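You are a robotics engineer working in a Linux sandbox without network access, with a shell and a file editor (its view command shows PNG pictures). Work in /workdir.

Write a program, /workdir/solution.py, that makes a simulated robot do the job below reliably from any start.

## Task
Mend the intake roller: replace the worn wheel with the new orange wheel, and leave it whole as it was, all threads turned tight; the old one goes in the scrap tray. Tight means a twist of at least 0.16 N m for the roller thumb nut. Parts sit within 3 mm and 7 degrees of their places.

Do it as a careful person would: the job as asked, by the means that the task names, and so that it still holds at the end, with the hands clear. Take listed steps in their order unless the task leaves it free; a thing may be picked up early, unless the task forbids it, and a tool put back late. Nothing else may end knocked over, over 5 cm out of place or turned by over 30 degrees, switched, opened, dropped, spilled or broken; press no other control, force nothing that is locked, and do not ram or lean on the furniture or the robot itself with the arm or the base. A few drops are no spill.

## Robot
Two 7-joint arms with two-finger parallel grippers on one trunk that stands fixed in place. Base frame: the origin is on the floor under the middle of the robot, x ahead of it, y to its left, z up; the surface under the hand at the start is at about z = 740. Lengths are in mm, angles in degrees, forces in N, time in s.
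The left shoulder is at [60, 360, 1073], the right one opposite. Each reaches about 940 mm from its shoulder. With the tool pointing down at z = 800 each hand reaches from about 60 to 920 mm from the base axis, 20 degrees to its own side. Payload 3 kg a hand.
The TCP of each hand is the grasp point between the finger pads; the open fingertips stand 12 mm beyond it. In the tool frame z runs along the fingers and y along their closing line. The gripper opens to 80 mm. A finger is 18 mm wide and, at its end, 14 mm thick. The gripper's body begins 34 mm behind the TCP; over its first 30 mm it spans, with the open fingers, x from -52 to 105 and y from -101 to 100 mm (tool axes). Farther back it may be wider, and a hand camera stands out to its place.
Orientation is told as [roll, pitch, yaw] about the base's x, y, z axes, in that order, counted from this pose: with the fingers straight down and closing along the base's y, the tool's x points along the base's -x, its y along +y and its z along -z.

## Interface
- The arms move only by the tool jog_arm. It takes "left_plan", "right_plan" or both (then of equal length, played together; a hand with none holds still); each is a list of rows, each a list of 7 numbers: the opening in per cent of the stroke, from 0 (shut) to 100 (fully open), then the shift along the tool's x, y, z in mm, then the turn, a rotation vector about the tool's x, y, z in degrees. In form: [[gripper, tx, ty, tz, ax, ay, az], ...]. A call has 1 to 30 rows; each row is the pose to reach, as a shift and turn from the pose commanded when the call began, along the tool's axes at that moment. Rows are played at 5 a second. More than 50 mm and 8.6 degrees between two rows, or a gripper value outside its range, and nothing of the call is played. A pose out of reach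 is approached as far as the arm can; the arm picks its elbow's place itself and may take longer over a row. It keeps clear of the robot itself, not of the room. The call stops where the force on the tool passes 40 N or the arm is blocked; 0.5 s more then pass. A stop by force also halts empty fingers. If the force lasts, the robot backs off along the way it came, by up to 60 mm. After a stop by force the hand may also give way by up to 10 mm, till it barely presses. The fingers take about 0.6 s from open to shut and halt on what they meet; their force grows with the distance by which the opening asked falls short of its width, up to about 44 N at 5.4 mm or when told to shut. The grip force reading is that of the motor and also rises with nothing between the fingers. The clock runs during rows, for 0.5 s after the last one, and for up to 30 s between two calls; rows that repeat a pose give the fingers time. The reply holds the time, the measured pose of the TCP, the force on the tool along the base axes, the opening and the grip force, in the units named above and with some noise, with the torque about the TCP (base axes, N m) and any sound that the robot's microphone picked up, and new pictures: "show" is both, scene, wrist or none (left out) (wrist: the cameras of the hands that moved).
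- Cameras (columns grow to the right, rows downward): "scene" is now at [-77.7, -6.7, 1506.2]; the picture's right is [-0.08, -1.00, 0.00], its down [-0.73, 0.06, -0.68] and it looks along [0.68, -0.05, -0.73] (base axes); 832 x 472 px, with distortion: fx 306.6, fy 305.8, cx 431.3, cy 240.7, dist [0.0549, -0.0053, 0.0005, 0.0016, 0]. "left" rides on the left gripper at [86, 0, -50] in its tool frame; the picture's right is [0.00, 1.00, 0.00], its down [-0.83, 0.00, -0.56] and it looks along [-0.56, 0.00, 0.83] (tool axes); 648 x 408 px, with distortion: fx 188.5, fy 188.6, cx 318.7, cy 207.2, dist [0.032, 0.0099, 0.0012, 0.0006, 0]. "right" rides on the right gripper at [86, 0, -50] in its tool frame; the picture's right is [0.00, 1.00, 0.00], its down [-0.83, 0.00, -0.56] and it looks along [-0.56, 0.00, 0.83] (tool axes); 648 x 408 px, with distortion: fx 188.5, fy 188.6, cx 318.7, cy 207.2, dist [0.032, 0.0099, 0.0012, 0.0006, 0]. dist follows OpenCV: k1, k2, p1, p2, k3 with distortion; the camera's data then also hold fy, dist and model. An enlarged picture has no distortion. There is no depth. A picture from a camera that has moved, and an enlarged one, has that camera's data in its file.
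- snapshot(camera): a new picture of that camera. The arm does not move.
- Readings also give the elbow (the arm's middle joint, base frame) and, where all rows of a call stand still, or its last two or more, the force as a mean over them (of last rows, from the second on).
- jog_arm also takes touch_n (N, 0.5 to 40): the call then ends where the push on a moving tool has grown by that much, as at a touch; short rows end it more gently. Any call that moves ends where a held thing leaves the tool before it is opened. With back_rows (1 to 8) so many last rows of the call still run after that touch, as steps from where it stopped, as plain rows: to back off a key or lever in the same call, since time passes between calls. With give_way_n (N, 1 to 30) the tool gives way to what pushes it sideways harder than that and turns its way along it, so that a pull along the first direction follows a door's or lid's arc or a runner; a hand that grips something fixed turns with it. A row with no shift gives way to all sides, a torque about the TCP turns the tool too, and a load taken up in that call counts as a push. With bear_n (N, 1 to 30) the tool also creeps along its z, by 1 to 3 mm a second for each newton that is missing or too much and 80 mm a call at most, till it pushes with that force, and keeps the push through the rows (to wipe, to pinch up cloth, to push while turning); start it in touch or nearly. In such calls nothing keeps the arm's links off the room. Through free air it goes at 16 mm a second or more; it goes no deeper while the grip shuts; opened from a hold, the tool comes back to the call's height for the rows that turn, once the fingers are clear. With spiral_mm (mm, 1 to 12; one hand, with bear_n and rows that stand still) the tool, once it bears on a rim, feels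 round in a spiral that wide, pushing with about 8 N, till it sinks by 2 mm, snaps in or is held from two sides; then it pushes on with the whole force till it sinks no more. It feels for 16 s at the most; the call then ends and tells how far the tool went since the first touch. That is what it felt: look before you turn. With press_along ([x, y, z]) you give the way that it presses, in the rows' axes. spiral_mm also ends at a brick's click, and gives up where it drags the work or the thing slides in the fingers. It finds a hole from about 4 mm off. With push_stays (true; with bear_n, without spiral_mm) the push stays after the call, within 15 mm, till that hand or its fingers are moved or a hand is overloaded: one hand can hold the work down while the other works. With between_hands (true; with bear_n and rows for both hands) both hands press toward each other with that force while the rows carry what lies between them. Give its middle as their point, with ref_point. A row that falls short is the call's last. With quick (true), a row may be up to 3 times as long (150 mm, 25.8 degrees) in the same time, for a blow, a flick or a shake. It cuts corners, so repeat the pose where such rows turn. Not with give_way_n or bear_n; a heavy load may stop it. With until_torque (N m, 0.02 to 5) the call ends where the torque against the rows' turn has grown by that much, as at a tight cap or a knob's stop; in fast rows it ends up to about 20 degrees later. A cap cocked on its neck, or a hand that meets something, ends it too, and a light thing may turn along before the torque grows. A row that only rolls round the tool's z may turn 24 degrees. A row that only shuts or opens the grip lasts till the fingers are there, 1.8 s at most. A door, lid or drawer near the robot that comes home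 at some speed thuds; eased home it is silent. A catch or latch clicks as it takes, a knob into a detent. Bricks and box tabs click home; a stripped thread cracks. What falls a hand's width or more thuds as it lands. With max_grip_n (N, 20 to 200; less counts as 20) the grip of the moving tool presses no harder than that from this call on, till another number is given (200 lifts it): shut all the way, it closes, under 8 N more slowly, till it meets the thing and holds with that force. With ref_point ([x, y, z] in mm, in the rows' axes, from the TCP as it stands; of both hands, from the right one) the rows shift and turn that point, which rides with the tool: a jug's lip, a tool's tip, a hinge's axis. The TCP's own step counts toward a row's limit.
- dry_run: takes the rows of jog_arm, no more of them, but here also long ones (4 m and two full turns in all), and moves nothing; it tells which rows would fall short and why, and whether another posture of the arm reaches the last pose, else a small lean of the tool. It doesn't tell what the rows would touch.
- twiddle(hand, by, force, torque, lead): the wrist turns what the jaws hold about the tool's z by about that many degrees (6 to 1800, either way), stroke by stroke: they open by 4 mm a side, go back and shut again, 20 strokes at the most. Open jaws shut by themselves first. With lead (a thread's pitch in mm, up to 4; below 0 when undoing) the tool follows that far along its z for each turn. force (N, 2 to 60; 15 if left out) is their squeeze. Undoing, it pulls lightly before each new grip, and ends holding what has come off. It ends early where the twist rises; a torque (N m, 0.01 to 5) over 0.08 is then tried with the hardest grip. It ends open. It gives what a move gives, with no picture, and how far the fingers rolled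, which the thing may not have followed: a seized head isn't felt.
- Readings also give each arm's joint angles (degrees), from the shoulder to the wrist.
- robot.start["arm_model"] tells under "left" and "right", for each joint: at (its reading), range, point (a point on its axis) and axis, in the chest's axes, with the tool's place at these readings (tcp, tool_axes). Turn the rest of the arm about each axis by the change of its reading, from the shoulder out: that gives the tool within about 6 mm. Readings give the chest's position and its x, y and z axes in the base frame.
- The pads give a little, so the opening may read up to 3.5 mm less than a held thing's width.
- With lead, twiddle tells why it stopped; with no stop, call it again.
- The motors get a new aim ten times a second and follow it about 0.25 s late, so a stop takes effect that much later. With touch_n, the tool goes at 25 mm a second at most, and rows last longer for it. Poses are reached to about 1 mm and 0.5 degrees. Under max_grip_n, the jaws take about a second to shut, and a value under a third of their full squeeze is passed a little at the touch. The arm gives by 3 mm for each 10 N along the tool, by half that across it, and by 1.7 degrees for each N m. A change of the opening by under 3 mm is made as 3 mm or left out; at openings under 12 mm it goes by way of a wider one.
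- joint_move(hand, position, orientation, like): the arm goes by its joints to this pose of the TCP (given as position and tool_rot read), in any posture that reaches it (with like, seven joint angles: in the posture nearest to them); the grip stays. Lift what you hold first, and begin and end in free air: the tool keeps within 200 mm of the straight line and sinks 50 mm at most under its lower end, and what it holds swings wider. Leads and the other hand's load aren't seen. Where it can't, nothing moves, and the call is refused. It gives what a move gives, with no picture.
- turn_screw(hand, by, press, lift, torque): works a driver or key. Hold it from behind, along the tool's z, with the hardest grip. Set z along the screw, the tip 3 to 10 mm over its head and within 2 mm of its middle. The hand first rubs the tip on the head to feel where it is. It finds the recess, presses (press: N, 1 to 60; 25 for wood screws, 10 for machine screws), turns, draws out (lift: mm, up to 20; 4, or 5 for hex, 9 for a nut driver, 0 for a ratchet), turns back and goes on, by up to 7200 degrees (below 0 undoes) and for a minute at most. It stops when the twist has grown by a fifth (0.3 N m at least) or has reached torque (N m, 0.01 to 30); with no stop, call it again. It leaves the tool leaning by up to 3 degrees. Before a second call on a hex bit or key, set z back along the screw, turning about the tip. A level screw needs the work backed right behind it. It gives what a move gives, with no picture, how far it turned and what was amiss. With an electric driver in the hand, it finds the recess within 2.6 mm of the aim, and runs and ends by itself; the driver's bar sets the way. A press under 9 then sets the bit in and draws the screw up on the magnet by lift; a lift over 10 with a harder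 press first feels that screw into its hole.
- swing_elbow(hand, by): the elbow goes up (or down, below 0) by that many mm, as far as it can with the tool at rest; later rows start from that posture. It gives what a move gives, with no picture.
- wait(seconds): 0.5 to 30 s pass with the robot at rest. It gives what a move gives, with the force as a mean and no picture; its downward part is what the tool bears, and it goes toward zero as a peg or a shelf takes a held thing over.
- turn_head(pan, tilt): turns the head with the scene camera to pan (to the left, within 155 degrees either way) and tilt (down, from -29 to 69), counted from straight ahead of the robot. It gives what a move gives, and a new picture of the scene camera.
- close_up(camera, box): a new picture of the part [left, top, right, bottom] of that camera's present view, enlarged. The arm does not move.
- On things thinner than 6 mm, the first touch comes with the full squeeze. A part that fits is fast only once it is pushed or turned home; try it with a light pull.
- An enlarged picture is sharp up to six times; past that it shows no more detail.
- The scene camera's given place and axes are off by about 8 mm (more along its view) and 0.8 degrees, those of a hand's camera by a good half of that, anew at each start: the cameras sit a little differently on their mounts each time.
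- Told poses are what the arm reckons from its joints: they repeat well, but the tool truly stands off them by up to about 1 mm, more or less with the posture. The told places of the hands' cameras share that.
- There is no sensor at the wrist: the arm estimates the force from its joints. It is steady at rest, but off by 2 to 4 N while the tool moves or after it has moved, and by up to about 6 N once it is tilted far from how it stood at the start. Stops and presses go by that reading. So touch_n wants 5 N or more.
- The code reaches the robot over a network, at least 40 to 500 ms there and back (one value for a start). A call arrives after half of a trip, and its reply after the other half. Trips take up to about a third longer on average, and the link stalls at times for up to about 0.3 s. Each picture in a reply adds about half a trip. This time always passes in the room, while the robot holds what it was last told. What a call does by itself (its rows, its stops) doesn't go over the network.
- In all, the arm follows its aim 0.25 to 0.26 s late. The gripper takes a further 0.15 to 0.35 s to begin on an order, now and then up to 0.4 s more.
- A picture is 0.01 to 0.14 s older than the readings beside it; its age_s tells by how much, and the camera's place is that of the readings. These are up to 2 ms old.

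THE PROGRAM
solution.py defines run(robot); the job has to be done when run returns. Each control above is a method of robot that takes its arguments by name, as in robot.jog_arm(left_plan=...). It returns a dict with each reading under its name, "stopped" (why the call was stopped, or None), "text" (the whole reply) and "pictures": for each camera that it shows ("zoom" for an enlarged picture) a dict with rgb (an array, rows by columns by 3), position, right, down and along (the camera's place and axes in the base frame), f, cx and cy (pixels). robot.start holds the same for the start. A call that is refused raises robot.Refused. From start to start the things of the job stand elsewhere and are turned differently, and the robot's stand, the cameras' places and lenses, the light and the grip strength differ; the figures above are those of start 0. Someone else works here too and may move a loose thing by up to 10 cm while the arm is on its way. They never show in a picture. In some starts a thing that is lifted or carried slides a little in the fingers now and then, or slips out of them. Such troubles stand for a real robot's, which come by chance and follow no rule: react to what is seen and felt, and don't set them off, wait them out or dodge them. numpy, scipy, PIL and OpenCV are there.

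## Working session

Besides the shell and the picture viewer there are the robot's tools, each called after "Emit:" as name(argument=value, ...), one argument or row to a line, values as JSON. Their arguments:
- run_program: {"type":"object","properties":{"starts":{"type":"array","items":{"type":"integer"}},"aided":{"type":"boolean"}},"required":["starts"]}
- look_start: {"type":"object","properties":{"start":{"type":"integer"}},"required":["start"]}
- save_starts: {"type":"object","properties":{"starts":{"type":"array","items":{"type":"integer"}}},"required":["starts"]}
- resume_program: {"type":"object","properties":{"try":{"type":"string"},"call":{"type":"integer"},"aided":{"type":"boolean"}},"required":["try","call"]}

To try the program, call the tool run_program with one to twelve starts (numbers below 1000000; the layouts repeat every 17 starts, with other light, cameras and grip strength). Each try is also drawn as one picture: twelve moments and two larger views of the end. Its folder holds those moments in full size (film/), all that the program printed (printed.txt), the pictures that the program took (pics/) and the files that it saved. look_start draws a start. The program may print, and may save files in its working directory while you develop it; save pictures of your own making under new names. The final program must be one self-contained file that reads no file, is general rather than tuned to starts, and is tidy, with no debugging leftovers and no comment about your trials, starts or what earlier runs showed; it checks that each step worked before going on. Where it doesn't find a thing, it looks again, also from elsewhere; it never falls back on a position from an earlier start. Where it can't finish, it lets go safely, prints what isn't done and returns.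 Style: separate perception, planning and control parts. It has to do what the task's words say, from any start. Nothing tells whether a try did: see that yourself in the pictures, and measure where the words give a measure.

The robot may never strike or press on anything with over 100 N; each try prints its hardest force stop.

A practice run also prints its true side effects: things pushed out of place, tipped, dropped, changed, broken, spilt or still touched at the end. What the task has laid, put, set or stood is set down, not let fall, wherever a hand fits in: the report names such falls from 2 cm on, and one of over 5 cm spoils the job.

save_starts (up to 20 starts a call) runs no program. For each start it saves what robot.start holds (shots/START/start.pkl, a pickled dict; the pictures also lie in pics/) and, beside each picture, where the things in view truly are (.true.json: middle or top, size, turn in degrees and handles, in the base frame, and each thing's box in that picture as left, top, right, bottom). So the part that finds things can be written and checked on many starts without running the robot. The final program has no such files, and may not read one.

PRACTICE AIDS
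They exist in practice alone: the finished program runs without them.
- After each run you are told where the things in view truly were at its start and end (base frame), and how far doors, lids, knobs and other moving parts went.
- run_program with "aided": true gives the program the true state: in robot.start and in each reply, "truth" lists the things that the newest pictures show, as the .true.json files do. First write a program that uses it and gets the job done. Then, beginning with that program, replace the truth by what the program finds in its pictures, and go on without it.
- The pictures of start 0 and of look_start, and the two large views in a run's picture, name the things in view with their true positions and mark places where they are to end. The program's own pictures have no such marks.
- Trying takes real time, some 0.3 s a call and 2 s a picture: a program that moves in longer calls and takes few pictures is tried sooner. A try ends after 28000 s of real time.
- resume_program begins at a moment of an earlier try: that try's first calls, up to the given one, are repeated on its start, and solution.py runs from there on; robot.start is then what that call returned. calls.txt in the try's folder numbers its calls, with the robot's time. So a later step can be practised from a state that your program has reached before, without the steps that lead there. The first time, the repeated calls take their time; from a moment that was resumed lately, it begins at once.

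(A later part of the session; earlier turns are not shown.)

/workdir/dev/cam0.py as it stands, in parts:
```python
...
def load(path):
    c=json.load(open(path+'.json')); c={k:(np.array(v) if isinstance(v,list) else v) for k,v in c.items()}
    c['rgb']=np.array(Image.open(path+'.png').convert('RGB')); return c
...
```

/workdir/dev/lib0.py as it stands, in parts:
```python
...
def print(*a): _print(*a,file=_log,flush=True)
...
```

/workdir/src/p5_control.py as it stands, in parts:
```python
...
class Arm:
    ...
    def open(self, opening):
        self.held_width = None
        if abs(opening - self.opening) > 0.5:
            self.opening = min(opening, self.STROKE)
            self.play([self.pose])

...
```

```bash
cd /workdir; cat src/p5_control* src/p6_job*
```

```text
# ---------------------------------------------------------------- control

class Slipped(Trouble):
    """What the hand held has left it."""


class Arm:
    """One arm. `pose` and `opening` are what was last commanded."""
    STROKE = 80.0

    def __init__(self, robot, name):
        start = robot.start
        self.robot, self.name, self.reading = robot, name, start
        self.side = 1 if name == "left" else -1
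        self.linkage = Linkage(start["arm_model"][name], start["chest position"], start["chest axes"])
        self.pose = pose_at(np.zeros(3), 180.0, 0.0)
        self.pose, self.opening, self.held_width = self.measured(), self.STROKE, None

    @property
    def joints(self):
        return np.array(self.reading[f"{self.name}_joint angles"], float)

    @property
    def width(self):
        return self.reading[f"{self.name}_opening"]

    def measured(self):
        turn = Rotation.from_euler("xyz", self.reading[f"{self.name}_tool_rot"], degrees=True).as_matrix()
        return pose_from(np.array(self.reading[f"{self.name}_position"], float), turn @ np.diag([-1.0, 1.0, -1.0]), self.pose[3])

    def play(self, poses, **options):
        """One call through the poses. Returns why it was stopped, if it was."""
        axes, goals = tool_axes(self.pose), np.array(poses)
        turns = Rotation.from_matrix(axes.T @ tool_axes(goals)).as_rotvec(degrees=True)
        for before, turn in zip(turns, turns[1:]):
            if np.linalg.norm(turn - before) > 180:
                turn -= 360 * turn / (np.linalg.norm(turn) + 1e-9)
        share = np.full((len(goals), 1), 100 * min(self.opening / self.STROKE, 1.0))
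        rows = np.hstack([share, (goals[:, :3] - self.pose[:3]) @ axes, turns])
        self.reading = self.robot.jog_arm(**{f"{self.name}_plan": rows.tolist()}, **options)
        stopped = self.reading["stopped"]
        self.pose = goals[-1]
        if stopped or "bear_n" in options:
            self.pose = self.measured()
        if self.held_width is not None and self.width < self.held_width - 6.0:
            self.held_width = None
            raise Slipped("the part slipped out of the hand")
        return stopped

    def move(self, *goals, step=40.0, settle=False):
        """Through free air. With `settle`, the last pose is met as closely as the readings tell."""
        poses = [self.pose]
        for goal in goals:
            if np.abs(goal - poses[-1]).max() > 1e-6:
                poses += steps_between(poses[-1], goal, step) + [goal]
        poses = poses[1:len(poses) - (not settle)] or [self.pose]
        for first in range(0, len(poses), 30):
            stopped = self.play(poses[first:first + 30])
            if stopped or np.linalg.norm(self.measured()[:3] - self.pose[:3]) > 6.0:
                self.pose = self.measured()
                raise Trouble(f"the {self.name} arm did not get through: {stopped or 'out of reach'}")
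        for _ in range(2 * settle):
            if np.abs(self.measured() - goals[-1]).max() < 0.35:
                break
            self.pose = self.measured()
            self.play([goals[-1]] * 2)

    def feel_to(self, goal, force=6.0):
        """Goes slowly toward the goal. Returns whether it met something."""
        return bool(self.play(steps_between(self.pose, goal, 5.0)[-30:], touch_n=force))

    def roll(self, turn, rise=0.0, step=24.0, **options):
        """Turns the upright hand about its own axis; positive is anticlockwise from above."""
        return self.play(steps_between(self.pose, shifted(self.pose, rise * UP, turn), 5.0, step - 1e-3 * (step < 24)), **options)

    def search_down(self, width):
        """Bears on a rim and feels round for the hole."""
        self.play([self.pose] * 3, bear_n=8, spiral_mm=width, press_along=(-tool_axes(self.pose)[2]).tolist())

    def open(self, opening):
        self.held_width = None
        if abs(opening - self.opening) > 0.5:
            self.opening = min(opening, self.STROKE)
            self.play([self.pose])

    def grip(self, width, force=30.0):
        """Shuts the fingers. Returns whether they hold something of that width."""
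        self.opening = 0.0
        self.play([self.pose], max_grip_n=force)
        if self.width > width + 2.5:
            self.play([self.pose] * 3)
        if -4.0 < self.width - width < 2.5:
            self.held_width = self.width
        return self.held_width is not None


class HandCamera:
    """Takes an arm's pictures and corrects them for how the camera really sits."""

    def __init__(self, robot, arm):
        self.robot, self.arm = robot, arm
        self.first = View.of(robot.start["pictures"][arm.name])
        self.seat = Frame(self.first.position, self.first.axes).seen_from(Frame.of_tool(arm.measured()))
        self.mount, self.wood = np.zeros(6), wood_colour(self.first)

    def corrected(self, view):
        """The view as it truly was taken, and the tool's frame at that moment."""
        tool = Frame(view.position, view.axes).carrying(Frame.upright(np.zeros(3)).seen_from(self.seat))
        return replace(view.remounted(tool.axes, self.mount), wood=self.wood), tool

    def foreseen(self, pose=None):
        place = Frame.of_tool(self.arm.measured() if pose is None else pose).carrying(self.seat)
        return self.corrected(replace(self.first, position=place.origin, axes=place.axes))

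    def sees(self, point, radius):
        view, tool = self.foreseen()
        rim = point + radius * direction(np.arange(8) * 45.0)
        return view.shows(rim).all() and not hidden_by_hand(view, tool, self.arm.width, rim).any()

    def wide(self):
        return View.of(self.robot.snapshot(camera=self.arm.name)["pictures"][self.arm.name])

    def close_up(self, point, radius):
        box = self.foreseen()[0].box_around(point, radius)
        return View.of(self.robot.close_up(camera=self.arm.name, box=box)["pictures"]["zoom"])


# ---------------------------------------------------------------- the job

STROKE_TURN = 288.0
NUT_GRIP = 40.0         # N; enough to hold a twist well over what is asked
NUT_TWIST = 0.3         # N m
NUT_LEAD_IN = 11.0      # the nut meets the stud this far over its seat
TRIES = 5


class Mender:
    def __init__(self, robot):
        self.robot = robot
        self.arms = {name: Arm(robot, name) for name in ("left", "right")}
        self.cameras = {name: HandCamera(robot, arm) for name, arm in self.arms.items()}
        self.parts = [Thing(kind, seat) for kind, seat in STACK]
        self.new_wheel, self.tray = Thing(ORANGE_WHEEL, self.parts[0].seat), Thing(TRAY)
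        self.arm = self.camera = self.bench = self.planner = None
        self.shaft_yaw = 0.0
        self.held = self.hold = None    # the part in the hand, and its frame in tool axes

    def steps(self):
        worn, *above, nut = self.parts
        yield "find the roller, the new wheel and the tray", self.survey, ()
        yield "take off the thumb nut", self.take_off, (nut,)
        for part in reversed(above):
            yield f"take off the {part.kind.name}", self.take_off, (part,)
        yield "put the worn wheel in the scrap tray", self.scrap, (worn,)
        for part in (self.new_wheel, *above):
            yield f"put on the {part.kind.name}", self.put_on, (part,)
        yield "screw on the thumb nut", self.screw_on, (nut,)

    # ------------------------------------------------------------ getting about

    def travel(self, goal, settle=False):
        if goal is None:
            raise Trouble("the arm has no clear way there")
        self.arm.move(*self.planner.route(self.arm.pose, goal), settle=settle)

    def rise(self):
        if self.arm.pose[2] < self.planner.cruising(self.arm.pose)[2]:
            self.arm.move(self.planner.cruising(self.arm.pose), step=25.0)

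    def stand_by(self, arm):
        side = 1 if arm.name == "left" else -1
        arm.move(at_height(arm.pose, 1200.0), pose_at(np.array([330.0, 480.0 * side, 1200.0]), arm.pose[3], 0.0))

    # ------------------------------------------------------------ looking

    def survey(self):
        for foot in self.roller_candidates():
            name = "left" if foot[1] > 0 else "right"
            self.stand_by(self.arms["right" if name == "left" else "left"])
            self.arm, self.camera = self.arms[name], self.cameras[name]
            if self.measure_roller(foot):
                break
        else:
            raise Trouble("the roller was not found")
        self.find(self.new_wheel)
        self.find(self.tray)

    def roller_candidates(self):
        view = View.of(self.robot.start["pictures"]["scene"])
        yield from spot_roller(replace(view, wood=wood_colour(view)), BENCH_HEIGHT)[:2]
        for arm in self.arms.values():
            self.stand_by(arm)
        for pan in (0.0, 25.0, -25.0):
            view = View.of(self.robot.turn_head(pan=pan, tilt=45.0)["pictures"]["scene"])
            yield from spot_roller(replace(view, wood=wood_colour(view)), BENCH_HEIGHT)[:2]

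    def use_bench(self, foot):
        self.bench = Bench(foot, list(self.parts))
        self.planner = Planner(self.arm, self.bench)

    def measure_roller(self, foot):
        """Views the nut from several sides. That gives the roller's axis, the camera's true seat and a map of the bench."""
        camera, nut, side = self.camera, self.parts[-1], 1 if self.arm.name == "right" else -1
        outward = np.degrees(np.arctan2(*(foot - self.arm.linkage.points[0])[1::-1]))
        tour = ((180.0, 0.0, 300.0), (outward - 100 * side, 0.0, 275.0), (outward - 70 * side, 45.0, CRUISE),
                (outward - 35 * side, 45.0, 330.0), (outward + 20 * side, 45.0, CRUISE), (outward, 0.0, 275.0))
        sightings, wide_views = [], []
        self.use_bench(foot)
        for heading, tilt, height in tour:
            pose = self.planner.viewpoint(foot, heading, tilt, height)
            if pose is None:
                continue
            self.arm.move(at_height(pose, max(pose[2], self.arm.pose[2])), pose, pose)
            wide_views.append(camera.wide())
            camera.wood = np.median([wood_colour(view) for view in wide_views], 0)
            if not sightings:
                near = [place for place in spot_roller(camera.corrected(wide_views[-1])[0], BENCH_HEIGHT)
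                        if level_distance(place, foot) < 70.0]
                foot = near[0] if near else foot
            told = camera.close_up(foot + (nut.seat + NUT.height) * UP, 30.0 if sightings else 42.0)
            view, tool = camera.corrected(told)
            fit = OutlineFitter(view, NUT).fit(Frame.upright(foot + nut.seat * UP), 10.0 if len(sightings) > 1 else 24.0,
                                               (5.0, 5.0, 8.0, 0.01, 0.01, 0.01), np.arange(-16.0, 17.0, 8.0))
            self.trace("nut", view, NUT, fit)
            if fit.share > 0.55:
                sightings.append((told, tool.axes, told.position + (fit.frame.origin - view.position) @ view.axes @ told.axes.T))
                camera.mount, seat, misfits = solve_mount(sightings)
                if misfits.max() > 1.5:
                    sightings.pop(misfits.argmax())
                    camera.mount, seat, _ = solve_mount(sightings)
                foot = seat - nut.seat * UP
        if len(sightings) < 4:
            return False
        self.use_bench(foot)
        for told in wide_views:
            view, tool = camera.corrected(told)
            self.bench.add_view(bare_wood(view, self.bench.grid) & ~hidden_by_hand(view, tool, self.arm.width, self.bench.grid))
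        return True

    def look_round(self):
        """A wide view, which also brings the map of the bench up to date."""
        view, tool = self.camera.corrected(self.camera.wide())
        grid = self.bench.grid
        steep = level_distance(grid, view.position) < 1.2 * (view.position[2] - grid[..., 2])
        visible = view.shows(grid) & steep & ~hidden_by_hand(view, tool, self.arm.width, grid)
        self.bench.refresh(bare_wood(view, grid), visible & ~self.bench.behind_roller(view.position, grid))
        return view, tool

    def inspect(self, kind, guess, reach=6.0, freedom=LEVEL, least=0.6):
        """The frame of a part that a close-up shows near the guess, or None."""
        view, _ = self.camera.corrected(self.camera.close_up(guess.place(kind.height * UP), 1.3 * kind.radius + reach + 3.0))
        fit = OutlineFitter(view, kind).fit(guess, reach, freedom)
        self.trace("inspect", view, kind, fit)
        return fit.frame if fit.share >= least else None

    def vantages(self, thing):
        """Moves from one place to look for a thing from to the next."""
        self.rise()
        if self.arm.pose[4] > 20:
            yield
        around = [self.bench.foot + 170.0 * direction(np.array(angle)) for angle in (180.0, 90.0, -90.0)]
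        wishes = [] if thing.frame is None else [(thing.frame.origin, None)]
        wishes += [(self.bench.foot, heading) for heading in (-60.0, 60.0)]
        for point, heading in wishes + [(point, 0.0) for point in around]:
            pose = self.planner.viewpoint(point, heading, 45.0)
            if pose is not None:
                self.travel(pose)
                yield

    def find(self, thing):
        """Searches the bench for a loose thing, from where it was last seen outward."""
        bench, kind = self.bench, thing.kind
        grid = level_grid(bench.foot + kind.height * UP, 450.0, 2.5)
        last = bench.foot if thing.frame is None else thing.frame.origin
        for _ in self.vantages(thing):
            view, tool = self.look_round()
            visible = ~hidden_by_hand(view, tool, self.arm.width, grid) & ~bench.behind_roller(view.position, grid)
            places = [place for place in spot_kind(view, kind, grid, visible) if bench.may_be(thing, place)]
            for place in sorted(places[:6], key=lambda place: level_distance(place, last))[:3]:
                frame = self.inspect(kind, Frame.upright(at_height(place, bench.foot[2])), 9.0)
                if frame is not None:
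                    bench.note(thing, Frame.upright(at_height(frame.origin, bench.foot[2]), frame.yaw))
                    return
        raise Trouble(f"the {kind.name} was not found")

    def confirm(self, thing):
        """Whether a close-up shows the thing at the place on record, which is then made exact."""
        frame = self.inspect(thing.kind, thing.frame)
        if frame is not None:
            self.bench.note(thing, Frame.upright(at_height(frame.origin, self.bench.foot[2]), frame.yaw))
        return frame is not None

    def measure_shaft(self):
        frame = self.inspect(SHAFT_END, Frame.upright(self.bench.foot + HEX_TOP * UP), 1.6)
        if frame is None:
            raise Trouble("the shaft's end was not seen")
        self.shaft_yaw = frame.yaw

    def check_hold(self):
        """Measures how the held part lies in the hand."""
        kind = self.held.kind
        guess = Frame.of_tool(self.arm.measured()).carrying(self.hold)
        view, tool = self.camera.corrected(self.camera.close_up(guess.place(kind.height * UP), 1.3 * kind.radius + 10.0))
        fit = OutlineFitter(view, kind).fit(guess, 5.0, LOOSE)
        self.trace("hold", view, kind, fit)
        if fit.share >= 0.5:
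            self.hold = fit.frame.seen_from(tool)
        return fit.share >= 0.5

    # ------------------------------------------------------------ taking and leaving

    def take(self, thing, grip, frame, force=30.0):
        """Closes on a part from just above it."""
        self.arm.move(shifted(grip, 12.0 * UP), step=25.0)
        if self.arm.feel_to(grip, 8.0):
            raise Trouble(f"the hand met something at the {thing.kind.name}")
        if not self.arm.grip(2 * thing.kind.radius, force):
            raise Trouble(f"the fingers missed the {thing.kind.name}")
        self.held, self.hold = thing, frame.seen_from(Frame.of_tool(grip))
        self.bench.note(thing, None)

    def let_go(self, clearance=16.0):
        thing, frame = self.held, Frame.of_tool(self.arm.measured()).carrying(self.hold)
        self.held = None
        self.arm.open(2 * thing.kind.radius + clearance)
        return Frame.upright(at_height(frame.origin, self.bench.foot[2]), frame.yaw)

    def lower_until_touch(self, pose):
        self.travel(None if pose is None else shifted(pose, 14.0 * UP))
        self.trace("lowered", self.arm.feel_to(shifted(pose, -8.0 * UP)), self.arm.measured()[2] - pose[2])

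    def set_down(self, pose):
        thing = self.held
        self.lower_until_touch(pose)
        self.bench.note(thing, self.let_go())
        self.arm.move(hover_pose(self.arm.pose), step=20.0)
        if not self.confirm(thing):
            self.find(thing)

    def pick_up(self, thing, plan):
        """Takes a part from the bench with the first of the poses that `plan` gives, and returns them."""
        for _ in range(TRIES):
            poses = plan()
            if poses is None:
                return None
            self.arm.open(max(approach_opening(thing.kind), self.arm.opening * (self.arm.pose[2] > poses[0][2] + 100)))
            self.travel(hover_pose(poses[0]))
            planned = thing.frame
            if not self.confirm(thing):
                self.find(thing)
                continue
            self.arm.open(approach_opening(thing.kind))
            grip = shifted(poses[0], thing.frame.origin - planned.origin)
            self.take(thing, grip, thing.frame)
            return poses
        raise Trouble(f"the {thing.kind.name} keeps moving")

    def lift_off_shaft(self, part, grip):
        self.travel(self.planner.cruising(grip), settle=True)
        self.arm.open(approach_opening(part.kind))
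        if part.kind is NUT:
            self.unscrew(part, grip)
        else:
            self.take(part, grip, Frame.upright(self.bench.foot + part.seat * UP, self.shaft_yaw))
        self.rise()
        self.bench.stack.remove(part)
        self.check_hold()

    def take_off(self, part):
        grip = self.planner.for_strokes(part, STROKE_TURN) if part.kind is NUT else self.planner.at_shaft(part)
        if part.kind is not NUT:
            self.travel(None if grip is None else self.planner.cruising(grip))
            self.look_round()
            if part is self.parts[-3]:
                self.measure_shaft()
        self.lift_off_shaft(part, grip)
        self.set_down(self.planner.parking(part, self.arm.pose))

    def scrap(self, wheel):
        grip = self.planner.at_shaft(wheel)
        self.travel(None if grip is None else self.planner.cruising(grip))
        self.find(self.tray)
        self.lift_off_shaft(wheel, self.planner.at_shaft(wheel))
        self.lower_until_touch(self.planner.dropping(self.hold, self.tray))
        frame = self.let_go(8.0)
        self.rise()
        self.inspect(wheel.kind, Frame.upright(frame.origin + TRAY_FLOOR * UP), 15.0)

    def bring_nearer(self, thing):
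        """Moves a part to where the leaning hand can get at it."""
        def plan():
            grip = self.planner.taking(thing, (45.0, 35.0, 25.0, 15.0, 0.0))
            return None if grip is None else [grip]
        if self.pick_up(thing, plan) is None:
            raise Trouble(f"the {thing.kind.name} is out of reach")
        self.rise()
        self.set_down(self.planner.parking(thing, self.arm.pose))

    def fetch(self, part):
        """Brings a part over the shaft, in line with it. Returns the pose that would have it on its seat."""
        def plan():
            if part.kind is not NUT:
                return self.planner.fitting(part, self.shaft_yaw)
            grip = self.planner.taking(part, (0.0,))
            return None if grip is None else [grip]
        poses = self.pick_up(part, plan)
        if poses is None:
            self.bring_nearer(part)
            poses = self.pick_up(part, plan)
        if poses is None:
            raise Trouble(f"the {part.kind.name} is out of reach")
        self.rise()
        self.check_hold()
        grip = self.planner.for_strokes(part, -STROKE_TURN) if part.kind is NUT else poses[1]
        self.travel(None if grip is None else self.planner.cruising(grip), settle=True)
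        self.check_hold()
        now = Frame.of_tool(grip).carrying(self.hold)
        turn = wrap(self.shaft_yaw - now.yaw, 60.0) if part.kind.period else 0.0
        grip = shifted(grip, turn=turn)
        return shifted(grip, self.bench.foot + part.seat * UP - Frame.of_tool(grip).carrying(self.hold).origin)

    def put_on(self, part):
        seated = self.fetch(part)
        arm = self.arm
        arm.move(shifted(seated, (STUD_TOP + 5.0 - part.seat) * UP), step=15.0, settle=True)
        for twist in (0.0, 3.0, -3.0, 6.0, -6.0):
            arm.feel_to(shifted(at_height(arm.pose, seated[2]), -4.0 * UP))
            self.trace("felt", arm.measured()[2] - seated[2])
            if arm.measured()[2] - seated[2] < 3.0:
                break
            arm.move(shifted(at_height(seated, arm.pose[2] + 2.0), turn=twist), settle=True)
            arm.search_down(2.0)
            self.trace("spiral", arm.measured() - seated)
        else:
            raise Trouble(f"the {part.kind.name} does not go onto the shaft")
        self.let_go()
        self.bench.stack.append(part)
        self.rise()
        self.inspect(part.kind, Frame.upright(self.bench.foot + part.seat * UP, self.shaft_yaw), 1.6)

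    # ------------------------------------------------------------ the thumb nut

    def nut_is_caught(self):
        """Tries the held nut with a light pull."""
        arm, rest = self.arm, self.arm.pose
        before = arm.measured()[2]
        arm.play([shifted(rest, 3.0 * UP)] * 2)
        caught = arm.measured()[2] - before < 1.8
        self.trace("pull", arm.measured()[2] - before)
        if caught:
            arm.play([rest])
        return caught

    def regrip_nut(self, start):
        self.arm.open(2 * NUT.radius + 10.0)
        self.arm.roll(start[3] - self.arm.pose[3])
        self.arm.move(at_height(start, self.arm.pose[2]), settle=True)
        if not self.arm.grip(2 * NUT.radius, NUT_GRIP):
            raise Trouble("the fingers missed the thumb nut")

    def unscrew(self, nut, grip):
        self.take(nut, grip, Frame.upright(self.bench.foot + nut.seat * UP), NUT_GRIP)
        for _ in range(16):
            if self.arm.roll(STROKE_TURN, PITCH * STROKE_TURN / 360):
                raise Trouble("the thumb nut jams")
            if not self.nut_is_caught():
                return
            self.regrip_nut(grip)
        raise Trouble("the thumb nut does not come off")

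    def screw_on(self, nut):
        seated = self.fetch(nut)
        arm = self.arm
        arm.move(shifted(seated, (STUD_TOP + 5.0 - nut.seat) * UP), step=15.0, settle=True)
        arm.feel_to(shifted(seated, 5.0 * UP))
        self.trace("felt", arm.measured()[2] - seated[2])
        if arm.measured()[2] - seated[2] > NUT_LEAD_IN + 2.0:
            arm.search_down(2.0)
            self.trace("spiral", arm.measured() - seated)
        for _ in range(3):
            arm.roll(-STROKE_TURN, bear_n=5)
            arm.pose = pose_from(arm.pose[:3], tool_axes(arm.pose), seated[3] - STROKE_TURN)
            self.trace("started", arm.measured() - seated)
            if self.nut_is_caught():
                break
            arm.roll(STROKE_TURN)
        else:
            raise Trouble("the thumb nut does not take the thread")
        start = self.planner.on_shaft(nut, seated[3])
        for _ in range(14):
            self.regrip_nut(start)
            if arm.roll(-STROKE_TURN, -PITCH * STROKE_TURN / 360, until_torque=NUT_TWIST):
                arm.pose[3] = start[3] - (start[3] - arm.pose[3] + 30) % 360 + 30
                self.trace("stopped", arm.measured() - seated)
                self.regrip_nut(start)
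                if arm.roll(-60.0, step=3.0, until_torque=NUT_TWIST):
                    self.trace("tight", arm.measured() - seated)
                    break
        else:
            raise Trouble("the thumb nut does not come tight")
        self.let_go()
        self.bench.stack.append(nut)
        self.rise()
        self.inspect(NUT, Frame.upright(self.bench.foot + nut.seat * UP), 1.6)

    def trace(self, *what):
        pass


def run(robot):
    mender = Mender(robot)
    for name, step, things in mender.steps():
        mender.trace("STEP", name)
        step(*things)
```

```bash
cd /workdir; cat dev/harness.py dev/sum.sh dev/common.py; ls runs | tail -30
```

```text
# ======== development harness
import pickle, time, traceback, sys
np.set_printoptions(precision=1, suppress=True, linewidth=200)
_LOG=open('log.txt','w')
def log(*a): print(*a,file=_LOG,flush=True)
_NAMES={'green wheel':'green wheel','orange wheel':'orange wheel','worn wheel':'worn wheel','spacer':'roller spacer','bearing':'roller bearing','thumb nut':'roller thumb nut','scrap tray':'rol scrap'}
class Spy:
    def __init__(s,robot): s._r=robot; s.start=robot.start; s.Refused=robot.Refused; s.n=0; s.last=robot.start; s.t=0; s.truth=robot.start.get('truth') or []
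    def __getattr__(s,name):
        f=getattr(s._r,name)
        def call(**kw):
            r=f(**kw); s.n+=1; s.last=r; s.t=r.get('t',s.t)
            if r.get('pictures') and r.get('truth'): s.truth=r['truth']
            x=[l for l in r['text'].split('\n') if l.startswith(('heard','stopped')) or 'reach' in l or 'went' in l]
            x=[l[:170] for l in x if 'changed by as much' not in l]
            if x: log(f'   [{s.n}] t={s.t} TEXT',' | '.join(x))
            if name=='jog_arm':
                h='left' if 'left_plan' in kw else 'right'
                print(s.n,s.t,h,len(kw[h+'_plan']),{k:v for k,v in kw.items() if 'plan' not in k and k!='press_along'},r[h+'_position'],r[h+'_tool_rot'],'F',r[h+'_wrist_force'],'M',r[h+'_moment'],'o',r[h+'_opening'],r[h+'_gripper_force'],[int(v) for v in r[h+'_joint angles']],bool(r['stopped']),file=_CALLS,flush=True)
            return r
        return call
_CALLS=open('moves.txt','w'); _FITS=[]
def _trace(self,tag,*a):
    r=self.robot; head=f'[{r.n}] t={r.t}'
    if a and isinstance(a[0],View):
        view,kind,fit=a[:3]; c=fit.frame.place(UP*kind.height/2); txt=''
        ts=[t for t in r.truth if t['name']==_NAMES.get(kind.name)]; t=None
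        if ts:
            t=min(ts,key=lambda t:np.linalg.norm(np.array(t.get('centre') or t['top'])-c)); e=c-np.array(t.get('centre') or t['top'])
            txt=f"err {e} yaw {wrap(fit.frame.yaw-t['yaw'],60 if kind is not TRAY else 90):.1f} true tilt {t.get('tilt')}"
        extra=''
        if tag=='hold':
            d=fit.frame.origin-Frame.of_tool(self.arm.measured()).carrying(self.hold).origin; extra=f'moved {d} w {self.arm.width}'
        log(head,tag,kind.name,fit.frame.origin,f'yaw {fit.frame.yaw:.1f} lean {fit.frame.lean:.1f} share {fit.share:.2f}',txt,extra)
        _FITS.append(dict(n=r.n,tag=tag,kind=kind.name,view={k:v for k,v in vars(view).items() if k!='rgb'},fit=(fit.frame.origin,fit.frame.axes,fit.share),truth=t,pose=self.arm.measured(),width=self.arm.width))
    else: log(head,tag,*[np.round(v,1) if isinstance(v,(float,np.ndarray)) else v for v in a])
    if tag=='STEP':
        st={k:v for k,v in vars(self).items() if k in ('parts','new_wheel','tray','bench','shaft_yaw')}
        if self.bench is not None and a[0].startswith('take off the thumb'): log('   foot',self.bench.foot,'mount',self.camera.mount,self.arm.name)
Mender.trace=_trace
_choose=Planner.choose
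def _ch(self,*a,**k):
    t0=time.time(); w=_choose(self,*a,**k); n=sys._getframe(1).f_code.co_name
    if n!='viewpoint' or w is None: log('   plan',n,None if w is None else w[-1],getattr(self,'best',None),f'{time.time()-t0:.1f}s')
    return w
Planner.choose=_ch
_run=run
_M=[]; _init=Mender.__init__
def _i(self,robot): _M.append(self); _init(self,robot)
Mender.__init__=_i
def run(robot):
    spy=Spy(robot)
    try: _run(spy); log('END ok',spy.t)
    except Exception as e:
        log('END',spy.n,spy.t,repr(e)); log(' <- '.join(f'{f.name}:{f.lineno}' for f in traceback.extract_tb(e.__traceback__)[::-1]))
        m=_M[0]
        for k in range(3):
            r=spy.snapshot(camera=m.arm.name)
            log('  after',spy.t,m.held and m.held.kind.name,m.arm.measured(),[(t['centre'],t.get('tilt')) for t in r.get('truth',[]) if m.held and t['name']==_NAMES[m.held.kind.name]]); spy.wait(seconds=1.0+k)
    pickle.dump(_FITS,open('fits.pkl','wb'))
#!/bin/bash
# compact summary of a run: dev/sum.sh 018
for d in $(ls -d /workdir/runs/$1_start* | sort -t t -k4 -n); do
  echo "== ${d##*_}: $(grep '^END' $d/log.txt | cut -c1-150) | last: $(grep STEP $d/log.txt | tail -1 | cut -d' ' -f4-)"
  grep -A1 '^END [0-9]' $d/log.txt | tail -1 | grep '<-' | cut -c1-150
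  grep -h 'heard\|after\|TROUBLE\|NOTE' $d/log.txt | cut -c1-170
done
import pickle,glob,sys,time
for f in ('p0_head','p1_geometry','p2_parts','p3a_view','p3b_fit','p3c_find','p4_plan'):
    try: exec(compile(open(f'/workdir/src/{f}.py').read(),f,'exec'))
    except FileNotFoundError: pass
np.set_printoptions(precision=2,suppress=True,linewidth=170)
from PIL import Image,ImageDraw
def recs(pat='runs/014_*/rec.pkl'):
    return {int(f.split('start')[1].split('/')[0]):pickle.load(open(f,'rb')) for f in sorted(glob.glob(pat))}
def tr(r,name):
    for src in [r['start']]+list(r['shots'].values()):
        for t in src.get('truth') or []:
            if t['name']==name: return t
def sheet(ims,cols,path='view/m.png'):
    ims=[Image.fromarray(np.clip(i,0,255).astype(np.uint8)) if isinstance(i,np.ndarray) else i for i in ims]
    w=max(i.width for i in ims);h=max(i.height for i in ims)
    M=Image.new('RGB',(w*cols,h*((len(ims)+cols-1)//cols)))
    for k,i in enumerate(ims): M.paste(i,(k%cols*w,k//cols*h))
    M.save(path)
def drawfit(v,outline,frame,size=300,rad=None,label=''):
    p=v.project(frame.place(outline[:,0])); c=p.mean(0); r=np.abs(p-c).max()*1.3 if rad is None else rad/v.pixel_size(frame.origin)
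    k=size/2/r; M=np.array([[k,0,size/2-k*c[0]],[0,k,size/2-k*c[1]]])
    im=cv2.warpAffine(255*(np.clip(v.rgb,0,255)/255)**0.7,M,(size,size),flags=cv2.INTER_CUBIC).clip(0,255).astype(np.uint8)
    for q in (p-c)*k+size/2: cv2.circle(im,(int(q[0]*8),int(q[1]*8)),6,(0,255,255),-1,cv2.LINE_AA,3)
    cv2.putText(im,label,(2,12),0,0.42,(255,255,0),1,cv2.LINE_AA); return im
def fits_of(folder):
    F=pickle.load(open(folder+'/fits.pkl','rb'))
    zooms=sorted(glob.glob(folder+'/pics/*zoom*.png'))
    return F,zooms
def load_fits(pat,pred=lambda f:True):
    out=[]
    for folder in sorted(glob.glob(pat)):
        try: F,z=fits_of(folder)
        except Exception: continue
        for f,p in zip(F,z):
            if pred(f):
                f['v']=View(rgb=np.asarray(Image.open(p).convert('RGB'),np.float32),**f['view']); f['folder']=folder; f['frame']=Frame(*f['fit'][:2]); out.append(f)
    return out
KINDS={k.name:k for k in (GREEN_WHEEL,ORANGE_WHEEL,WORN_WHEEL,SPACER,BEARING,NUT,SHAFT_END,TRAY)}
015_start13
015_start3
016_start11
016_start13
016_start3
016_start5
017_start0
017_start1
017_start10
017_start12
017_start14
017_start15
017_start16
017_start2
017_start4
017_start6
017_start7
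017_start8
018_start0
018_start4
019_start11
020_start11
021_start20
021_start24
021_start27
021_start29
021_start32
022_start24
023_start24
024_start24
```

View /workdir/start0/pics/000_scene.png

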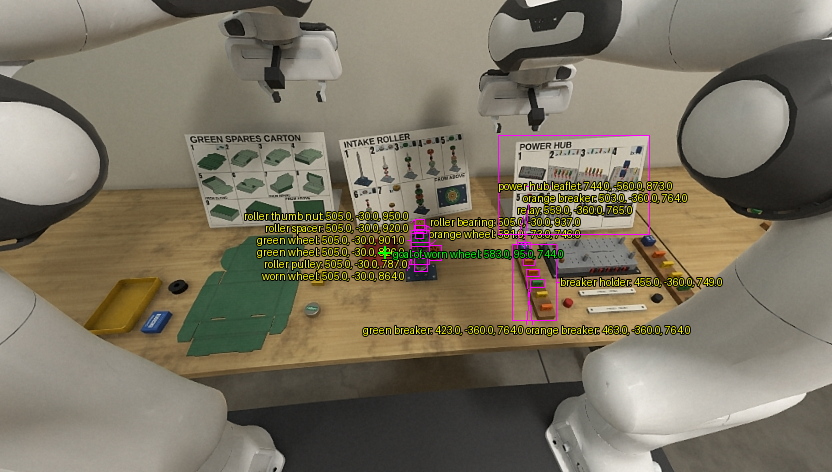

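```bash
cd /workdir; cat dev/t_plan.py dev/t_plan2.py; python3 - <<'E'
import pickle,glob
for f in sorted(glob.glob('runs/021_start*/drops.pkl')):
    D=pickle.load(open(f,'rb'))
    print(f,len(D),type(D[0]), list(D[0].keys()) if isinstance(D[0],dict) else None)
D=pickle.load(open('runs/021_start20/drops.pkl','rb'))
for d in D[:10]:
    print({k:(v if k not in('view','truth') else (list(v.keys()) if isinstance(v,dict) else len(v))) for k,v in d.items()})
print(D[0]['truth'])
E
ls shots 2>/dev/null | head -30
```

```text
exec(open('dev/common.py').read())
R=recs(); cal=pickle.load(open('dev/cal14.pkl','rb')); ims=[]
class FakeArm:
    def __init__(s,start,name):
        s.linkage=Linkage(start['arm_model'][name],start['chest position'],start['chest axes']); s.joints=np.array(start[name+'_joint angles'])
        s.pose=pose_at(np.array(start[name+'_position']),180.,0.)
    def goto(s,pl,goal):
        for c in pl.route(s.pose,goal):
            for p in steps_between(s.pose,c,30): s.joints=s.linkage.follow(s.joints[None],p[None])[0][0]
            s.pose=c
for k in [int(a) for a in sys.argv[1:]]:
    r=R[k]; X=np.array([*tr(r,'roller thumb nut')['centre'][:2],740.]); name='left' if X[1]>0 else 'right'
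    m,P,w=cal.get(k,(np.zeros(6),X,wood_colour(View.of(r['shots']['near']['pic']))))
    stack=[Thing(kd,s) for kd,s in STACK]; b=Bench(X,list(stack))
    for tag in ('near','above'):
        if tag not in r['shots']: continue
        s=r['shots'][tag]; v=replace(View.of(s['pic']),wood=w).remounted(s['tcp'][1],m)
        b.add_view(bare_wood(v,b.grid)&~hidden_by_hand(v,Frame(*s['tcp']),80,b.grid))
    W=tr(r,'orange wheel') or {'centre':[852,39],'yaw':-89}; T=tr(r,'rol scrap'); new=Thing(ORANGE_WHEEL,stack[0].seat); tray=Thing(TRAY)
    b.note(new,Frame.upright([*W['centre'][:2],740],W['yaw'])); b.note(tray,Frame.upright([*T['top'][:2],740],T['yaw']))
    a=FakeArm(r['start'],name); pl=Planner(a,b); t0=time.time(); out=[]
    a.goto(pl,pose_at(X+[0,0,255],180.,0.))
    g=pl.for_strokes(stack[-1],288); out.append(f'nut h{g[3]:.0f} {pl.best}'); a.goto(pl,g); a.goto(pl,shifted(g,turn=288)); g=a.pose
    for th in stack[:0:-1]:
        if th.kind is not NUT: g=pl.at_shaft(th); out.append(f'h{g[3]:.0f} {pl.best[1:4]}'); a.goto(pl,pl.cruising(g))
        p=pl.parking(th,g); out.append(f'park {(p[:2]-X[:2]).round()} h{p[3]:.0f} {pl.best[1:4]}'); a.goto(pl,g); b.stack.remove(th); a.goto(pl,p); b.note(th,Frame.upright(at_height(p[:3],740))); a.goto(pl,pl.cruising(p))
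    b.stack.clear()
    f=pl.fitting(new,-90); out.append(f'FIT {f and (f[0][3].round(),f[1][3].round())} {pl.best}')
    if not f or pl.best[0]>150: g=pl.taking(new,(45,35,25,18,10,0),(-7,0,7)); out.append(f'TAKE {g} {pl.best}')
    print(k,name,round(time.time()-t0,1),'; '.join(out[:2]+out[-5:]))
    im=np.zeros(b.grid.shape); im[b.bare]=(0,120,0); im[b.clutter()]=(150,150,0); im[b.tall]=(150,0,0)
    for th in b.loose: im[b.distance_to(th,b.grid)<=0]=(255,255,255) if th in stack else (255,128,0)
    im[level_distance(b.grid,X)<25]=(0,0,255); ims.append(im[::-1,::-1])
sheet(ims,6)
exec(open('dev/t_plan.py').read().split('for k in [')[0])
import json
for k,Wp in ((9,(852,39)),(14,(794,-57)),(8,(841,-120))):
  r=R[k]; X=np.array([*tr(r,'roller thumb nut')['centre'][:2],740.])
  L=[{9:dict(centre=(1030,10,873),yaw=-93),14:dict(centre=(1012,-144,873),yaw=-93),8:dict(centre=(1043,-87,873),yaw=-79)}[k]]; print(k)
  for name in ('left','right'):
    b=Bench(X,[]); F=Frame.upright(L[0]['centre'],L[0]['yaw']+90)
    b.add_view((((b.grid-F.origin)@F.axes)[...,0]<-96)&(b.grid[...,0]>X[0]-250))
    new=Thing(ORANGE_WHEEL,117); b.note(new,Frame.upright([*Wp,740],0))
    a=FakeArm(r['start'],name); pl=Planner(a,b); a.goto(pl,pose_at(X+[-100,0,255],180.,0.)); a.goto(pl,pose_at(X+[-60,0,255],30. if name=='left' else 330.,45.))
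    for banks in ((0,),(-4,4),(-8,8),(-12,12),(-20,20)):
        h,t,bk=np.meshgrid(pl.headings(6,270),(45,35,30,25,20,15,10,5,0,-10,-20,-30),banks,indexing='ij')
        w=pl.choose([grip_pose(new.frame.origin,h,t,bk)],62,[new]); print('  ',name,banks,w and w[0][3:],pl.best)
runs/021_start20/drops.pkl 23 <class 'dict'> ['tag', 'pic', 'joints', 'pose', 'side', 'start']
runs/021_start24/drops.pkl 18 <class 'dict'> ['tag', 'pic', 'joints', 'pose', 'side', 'start']
runs/021_start27/drops.pkl 23 <class 'dict'> ['tag', 'pic', 'joints', 'pose', 'side', 'start']
runs/021_start29/drops.pkl 19 <class 'dict'> ['tag', 'pic', 'joints', 'pose', 'side', 'start']
runs/021_start32/drops.pkl 22 <class 'dict'> ['tag', 'pic', 'joints', 'pose', 'side', 'start']
{'tag': 'scene', 'pic': {'position': array([ -74.6,  -12.2, 1512.2]), 'right': array([-1.344e-01, -9.909e-01, -1.000e-04]), 'down': array([-0.6803,  0.0923, -0.7271]), 'along': array([ 0.7205, -0.0977, -0.6865]), 'f': 342.9, 'cx': 431.3, 'cy': 240.7, 'fy': 342.1, 'dist': array([ 0.0549, -0.0053,  0.0005,  0.0016,  0.    ]), 'model': 'radial', 'age_s': 0.032, 'rgb': array([[[134, 130, 114],
        [137, 131, 115],
        [136, 130, 114],
        ...,
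        [163, 149, 124],
        [164, 152, 125],
        [163, 155, 129]],

       [[135, 131, 113],
        [135, 130, 113],
        [136, 131, 114],
        ...,
        [163, 150, 125],
        [163, 150, 126],
        [165, 153, 130]],

       [[137, 134, 117],
        [139, 133, 118],
        [138, 133, 116],
        ...,
        [160, 146, 122],
        [160, 146, 123],
        [164, 149, 128]],

       ...,

       [[155, 151, 144],
        [155, 153, 144],
        [156, 153, 144],
        ...,
        [239, 236, 223],
        [237, 235, 223],
        [236, 233, 220]],

       [[156, 153, 144],
        [156, 152, 143],
        [155, 152, 143],
        ...,
        [238, 236, 222],
        [235, 234, 222],
        [236, 232, 222]],

       [[158, 154, 145],
        [157, 154, 145],
        [154, 151, 145],
        ...,
        [237, 234, 222],
        [238, 233, 222],
        [237, 230, 220]]], shape=(472, 832, 3), dtype=uint8)}, 'joints': array([ -73.4,   26.8,   76.5,  150.8,  -27.3,  -11.6, -150.9]), 'pose': array([ 574.7       , -229.1       ,  967.3       ,  362.63380009,
         33.33759483,   31.6307684 ]), 'side': -1, 'start': {'arm_model': {'left': {'at': [20.25, -7.68, 5.23, 110.8, 0.74, 76.95, 25.26], 'range': [[-164.0, 164.0], [-99.0, 99.0], [-164.0, 164.0], [6.0, 174.0], [-164.0, 164.0], [-33.0, 179.0], [-209.0, 119.0]], 'point': [[60.0, 360.0, 0.0], [60.0, 360.0, 0.0], [20.4, 374.6, 313.2], [94.2, 339.4, 324.1], [448.8, 170.8, 317.1], [448.8, 170.8, 317.1], [528.2, 133.2, 210.0]], 'axis': [[0.0, 0.0, -1.0], [0.3462, 0.9382, 0.0], [0.1254, -0.0463, -0.991], [0.4295, 0.903, 0.0122], [-0.8805, 0.4158, 0.2275], [0.4269, 0.9043, -0.0003], [0.0017, -0.0005, 1.0]], 'slides': [False, False, False, False, False, False, False], 'tcp': [528.0, 133.3, 110.0], 'tool_axes':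 [[-1.0, 0.0002, 0.0017], [0.0002, 1.0, 0.0005], [-0.0017, 0.0005, -1.0]]}, 'right': {'at': [9.18, -21.11, 5.13, 126.04, 1.91, 75.0, 13.44], 'range': [[-164.0, 164.0], [-99.0, 99.0], [-164.0, 164.0], [6.0, 174.0], [-164.0, 164.0], [-33.0, 179.0], [-209.0, 119.0]], 'point': [[60.0, -360.0, 0.0], [60.0, -360.0, 0.0], [-52.3, -378.1, 294.8], [22.2, -358.6, 324.4], [403.0, -264.6, 304.6], [403.0, -264.6, 304.6], [488.5, -244.1, 197.6]], 'axis': [[0.0, 0.0, 1.0], [-0.1595, 0.9872, 0.0], [-0.3555, -0.0574, 0.9329], [-0.2412, 0.9699, -0.0322], [0.9393, 0.225, -0.2589], [-0.233, 0.9725, -0.0001], [0.0, -0.0001, -1.0]], 'slides': [False, False, False, False, False, False, False], 'tcp': [488.5, -244.1, 97.6], 'tool_axes': [[-1.0, -0.0005, 0.0], [-0.0005, 1.0, -0.0001], [0.0, -0.0001, -1.0]]}}, 'chest position': [0.1, 0.0, 1073.1], 'chest axes': [[1.0, 0.0, 0.0], [0.0, 1.0, 0.0], [0.0, 0.0, 1.0]]}}
{'tag': 'wide', 'kind': 'thumb nut', 'view': ['rgb', 'position', 'axes', 'focus', 'centre', 'distortion', 'wood'], 'truth': ['name', 'centre', 'size', 'yaw', 'tilt', 'foot_top_z'], 'foot': array([ 655.61419026, -129.54959804,  740.71655657]), 'pose': array([ 5.75300000e+02, -2.29200000e+02,  1.03580000e+03,  3.62957840e+02,
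        4.53001745e+01, -1.40678796e-01])}
{'tag': 'far', 'kind': 'thumb nut', 'view': ['rgb', 'position', 'axes', 'focus', 'centre', 'distortion', 'wood'], 'truth': ['name', 'centre', 'size', 'yaw', 'tilt', 'foot_top_z'], 'foot': array([ 655.61419026, -129.54959804,  740.71655657]), 'pose': array([ 5.75300000e+02, -2.29200000e+02,  1.03580000e+03,  3.62957840e+02,
        4.53001745e+01, -1.40678796e-01])}
{'tag': 'scene', 'pic': {'position': array([ -74.6,  -12.1, 1512.2]), 'right': array([-0.1344, -0.9909,  0.    ]), 'down': array([-0.6803,  0.0923, -0.7271]), 'along': array([ 0.7205, -0.0977, -0.6865]), 'f': 342.9, 'cx': 431.3, 'cy': 240.7, 'fy': 342.1, 'dist': array([ 0.0549, -0.0053,  0.0005,  0.0016,  0.    ]), 'model': 'radial', 'age_s': 0.038, 'rgb': array([[[139, 134, 118],
        [133, 129, 112],
        [135, 130, 113],
        ...,
        [164, 150, 129],
        [162, 149, 125],
        [163, 150, 126]],

       [[133, 128, 111],
        [133, 128, 110],
        [133, 129, 112],
        ...,
        [162, 149, 125],
        [162, 149, 125],
        [163, 149, 125]],

       [[130, 126, 111],
        [135, 131, 114],
        [134, 131, 112],
        ...,
        [160, 149, 124],
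        [162, 149, 125],
        [163, 148, 126]],

       ...,

       [[156, 155, 146],
        [155, 151, 143],
        [155, 149, 141],
        ...,
        [238, 234, 223],
        [240, 234, 223],
        [241, 235, 225]],

       [[155, 154, 144],
        [152, 149, 141],
        [154, 147, 140],
        ...,
        [237, 231, 220],
        [238, 232, 221],
        [239, 233, 223]],

       [[159, 155, 143],
        [153, 149, 139],
        [153, 147, 139],
        ...,
        [240, 237, 223],
        [239, 234, 222],
        [240, 232, 222]]], shape=(472, 832, 3), dtype=uint8)}, 'joints': array([-61.5, -43.9,  97. , 132.5, -17.7,  42.5, -51.7]), 'pose': array([ 535.5       , -129.4       ,  987.2       ,  293.16494594,
         52.78594847,   20.11659704]), 'side': -1, 'start': {'arm_model': {'left': {'at': [20.25, -7.68, 5.23, 110.8, 0.74, 76.95, 25.26], 'range': [[-164.0, 164.0], [-99.0, 99.0], [-164.0, 164.0], [6.0, 174.0], [-164.0, 164.0], [-33.0, 179.0], [-209.0, 119.0]], 'point': [[60.0, 360.0, 0.0], [60.0, 360.0, 0.0], [20.4, 374.6, 313.2], [94.2, 339.4, 324.1], [448.8, 170.8, 317.1], [448.8, 170.8, 317.1], [528.2, 133.2, 210.0]], 'axis': [[0.0, 0.0, -1.0], [0.3462, 0.9382, 0.0], [0.1254, -0.0463, -0.991], [0.4295, 0.903, 0.0122], [-0.8805, 0.4158, 0.2275], [0.4269, 0.9043, -0.0003], [0.0017, -0.0005, 1.0]], 'slides': [False, False, False, False, False, False, False], 'tcp': [528.0, 133.3, 110.0], 'tool_axes': [[-1.0, 0.0002, 0.0017], [0.0002, 1.0, 0.0005], [-0.0017, 0.0005, -1.0]]}, 'right': {'at': [9.18, -21.11, 5.13, 126.04, 1.91, 75.0, 13.44], 'range': [[-164.0, 164.0], [-99.0, 99.0], [-164.0, 164.0], [6.0, 174.0], [-164.0, 164.0], [-33.0, 179.0], [-209.0, 119.0]], 'point': [[60.0, -360.0, 0.0], [60.0, -360.0, 0.0], [-52.3, -378.1, 294.8], [22.2, -358.6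, 324.4], [403.0, -264.6, 304.6], [403.0, -264.6, 304.6], [488.5, -244.1, 197.6]], 'axis': [[0.0, 0.0, 1.0], [-0.1595, 0.9872, 0.0], [-0.3555, -0.0574, 0.9329], [-0.2412, 0.9699, -0.0322], [0.9393, 0.225, -0.2589], [-0.233, 0.9725, -0.0001], [0.0, -0.0001, -1.0]], 'slides': [False, False, False, False, False, False, False], 'tcp': [488.5, -244.1, 97.6], 'tool_axes': [[-1.0, -0.0005, 0.0], [-0.0005, 1.0, -0.0001], [0.0, -0.0001, -1.0]]}}, 'chest position': [0.1, 0.0, 1073.1], 'chest axes': [[1.0, 0.0, 0.0], [0.0, 1.0, 0.0], [0.0, 0.0, 1.0]]}}
{'tag': 'wide', 'kind': 'bearing', 'view': ['rgb', 'position', 'axes', 'focus', 'centre', 'distortion', 'wood'], 'truth': ['name', 'centre', 'size', 'yaw', 'tilt', 'foot_top_z'], 'foot': array([ 655.61419026, -129.54959804,  740.71655657]), 'pose': array([ 5.35700000e+02, -1.28100000e+02,  1.03570000e+03,  2.92788238e+02,
        4.49003927e+01, -2.12501468e-01])}
{'tag': 'far', 'kind': 'bearing', 'view': ['rgb', 'position', 'axes', 'focus', 'centre', 'distortion', 'wood'], 'truth': ['name', 'centre', 'size', 'yaw', 'tilt', 'foot_top_z'], 'foot': array([ 655.61419026, -129.54959804,  740.71655657]), 'pose': array([ 5.35700000e+02, -1.28100000e+02,  1.03570000e+03,  2.92788238e+02,
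        4.49003927e+01, -2.12501468e-01])}
{'tag': 'hover', 'kind': 'bearing', 'view': ['rgb', 'position', 'axes', 'focus', 'centre', 'distortion', 'wood'], 'truth': ['name', 'centre', 'size', 'yaw', 'tilt', 'foot_top_z'], 'foot': array([ 655.61419026, -129.54959804,  740.71655657]), 'pose': array([ 5.59000000e+02, -1.25300000e+02,  8.01800000e+02,  3.42958332e+02,
        4.51001745e+01, -1.41174170e-01])}
{'tag': 'scene', 'pic': {'position': array([ -74.7,  -12.2, 1512.2]), 'right': array([-0.1344, -0.9909,  0.    ]), 'down': array([-0.6803,  0.0923, -0.7271]), 'along': array([ 0.7205, -0.0977, -0.6865]), 'f': 342.9, 'cx': 431.3, 'cy': 240.7, 'fy': 342.1, 'dist': array([ 0.0549, -0.0053,  0.0005,  0.0016,  0.    ]), 'model': 'radial', 'age_s': 0.025, 'rgb': array([[[134, 128, 110],
        [134, 131, 115],
        [133, 129, 113],
        ...,
        [160, 147, 123],
        [159, 144, 122],
        [158, 145, 124]],

       [[137, 132, 116],
        [135, 132, 115],
        [135, 129, 115],
        ...,
        [161, 149, 124],
        [159, 145, 121],
        [161, 148, 126]],

       [[134, 129, 114],
        [133, 129, 114],
        [132, 128, 114],
        ...,
        [161, 150, 126],
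        [163, 149, 124],
        [163, 151, 128]],

       ...,

       [[155, 151, 143],
        [155, 154, 144],
        [157, 155, 146],
        ...,
        [239, 233, 221],
        [236, 230, 216],
        [239, 236, 222]],

       [[157, 153, 146],
        [154, 151, 143],
        [156, 154, 145],
        ...,
        [237, 233, 221],
        [236, 231, 218],
        [237, 233, 218]],

       [[157, 156, 146],
        [150, 149, 138],
        [154, 151, 140],
        ...,
        [238, 232, 222],
        [239, 234, 223],
        [239, 235, 221]]], shape=(472, 832, 3), dtype=uint8)}, 'joints': array([-71.8, -46. , 103.4, 138.3, -50. ,  35. , -82.3]), 'pose': array([ 555.        , -209.9       ,  941.4       ,  323.33853582,
         67.02447355,  -31.39798644]), 'side': -1, 'start': {'arm_model': {'left': {'at': [20.25, -7.68, 5.23, 110.8, 0.74, 76.95, 25.26], 'range': [[-164.0, 164.0], [-99.0, 99.0], [-164.0, 164.0], [6.0, 174.0], [-164.0, 164.0], [-33.0, 179.0], [-209.0, 119.0]], 'point': [[60.0, 360.0, 0.0], [60.0, 360.0, 0.0], [20.4, 374.6, 313.2], [94.2, 339.4, 324.1], [448.8, 170.8, 317.1], [448.8, 170.8, 317.1], [528.2, 133.2, 210.0]], 'axis': [[0.0, 0.0, -1.0], [0.3462, 0.9382, 0.0], [0.1254, -0.0463, -0.991], [0.4295, 0.903, 0.0122], [-0.8805, 0.4158, 0.2275], [0.4269, 0.9043, -0.0003], [0.0017, -0.0005, 1.0]], 'slides': [False, False, False, False, False, False, False], 'tcp': [528.0, 133.3, 110.0], 'tool_axes': [[-1.0, 0.0002, 0.0017], [0.0002, 1.0, 0.0005], [-0.0017, 0.0005, -1.0]]}, 'right': {'at': [9.18, -21.11, 5.13, 126.04, 1.91, 75.0, 13.44], 'range': [[-164.0, 164.0], [-99.0, 99.0], [-164.0, 164.0], [6.0, 174.0], [-164.0, 164.0], [-33.0, 179.0], [-209.0, 119.0]], 'point': [[60.0, -360.0, 0.0], [60.0, -360.0, 0.0], [-52.3, -378.1, 294.8], [22.2, -358.6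, 324.4], [403.0, -264.6, 304.6], [403.0, -264.6, 304.6], [488.5, -244.1, 197.6]], 'axis': [[0.0, 0.0, 1.0], [-0.1595, 0.9872, 0.0], [-0.3555, -0.0574, 0.9329], [-0.2412, 0.9699, -0.0322], [0.9393, 0.225, -0.2589], [-0.233, 0.9725, -0.0001], [0.0, -0.0001, -1.0]], 'slides': [False, False, False, False, False, False, False], 'tcp': [488.5, -244.1, 97.6], 'tool_axes': [[-1.0, -0.0005, 0.0], [-0.0005, 1.0, -0.0001], [0.0, -0.0001, -1.0]]}}, 'chest position': [0.1, 0.0, 1073.1], 'chest axes': [[1.0, 0.0, 0.0], [0.0, 1.0, 0.0], [0.0, 0.0, 1.0]]}}
{'tag': 'wide', 'kind': 'spacer', 'view': ['rgb', 'position', 'axes', 'focus', 'centre', 'distortion', 'wood'], 'truth': ['name', 'centre', 'size', 'yaw', 'tilt', 'foot_top_z'], 'foot': array([ 655.61419026, -129.54959804,  740.71655657]), 'pose': array([ 5.55500000e+02, -2.09500000e+02,  1.03560000e+03,  3.23252940e+02,
        4.49010908e+01,  3.54167679e-01])}
{'tag': 'far', 'kind': 'spacer', 'view': ['rgb', 'position', 'axes', 'focus', 'centre', 'distortion', 'wood'], 'truth': ['name', 'centre', 'size', 'yaw', 'tilt', 'foot_top_z'], 'foot': array([ 655.61419026, -129.54959804,  740.71655657]), 'pose': array([ 5.55500000e+02, -2.09500000e+02,  1.03560000e+03,  3.23252940e+02,
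        4.49010908e+01,  3.54167679e-01])}
0
1
10
11
12
13
14
15
16
2
3
4
5
6
7
8
9Traceback (most recent call last):
  File "<stdin>", line 8, in <module>
KeyError: 'truth'
```

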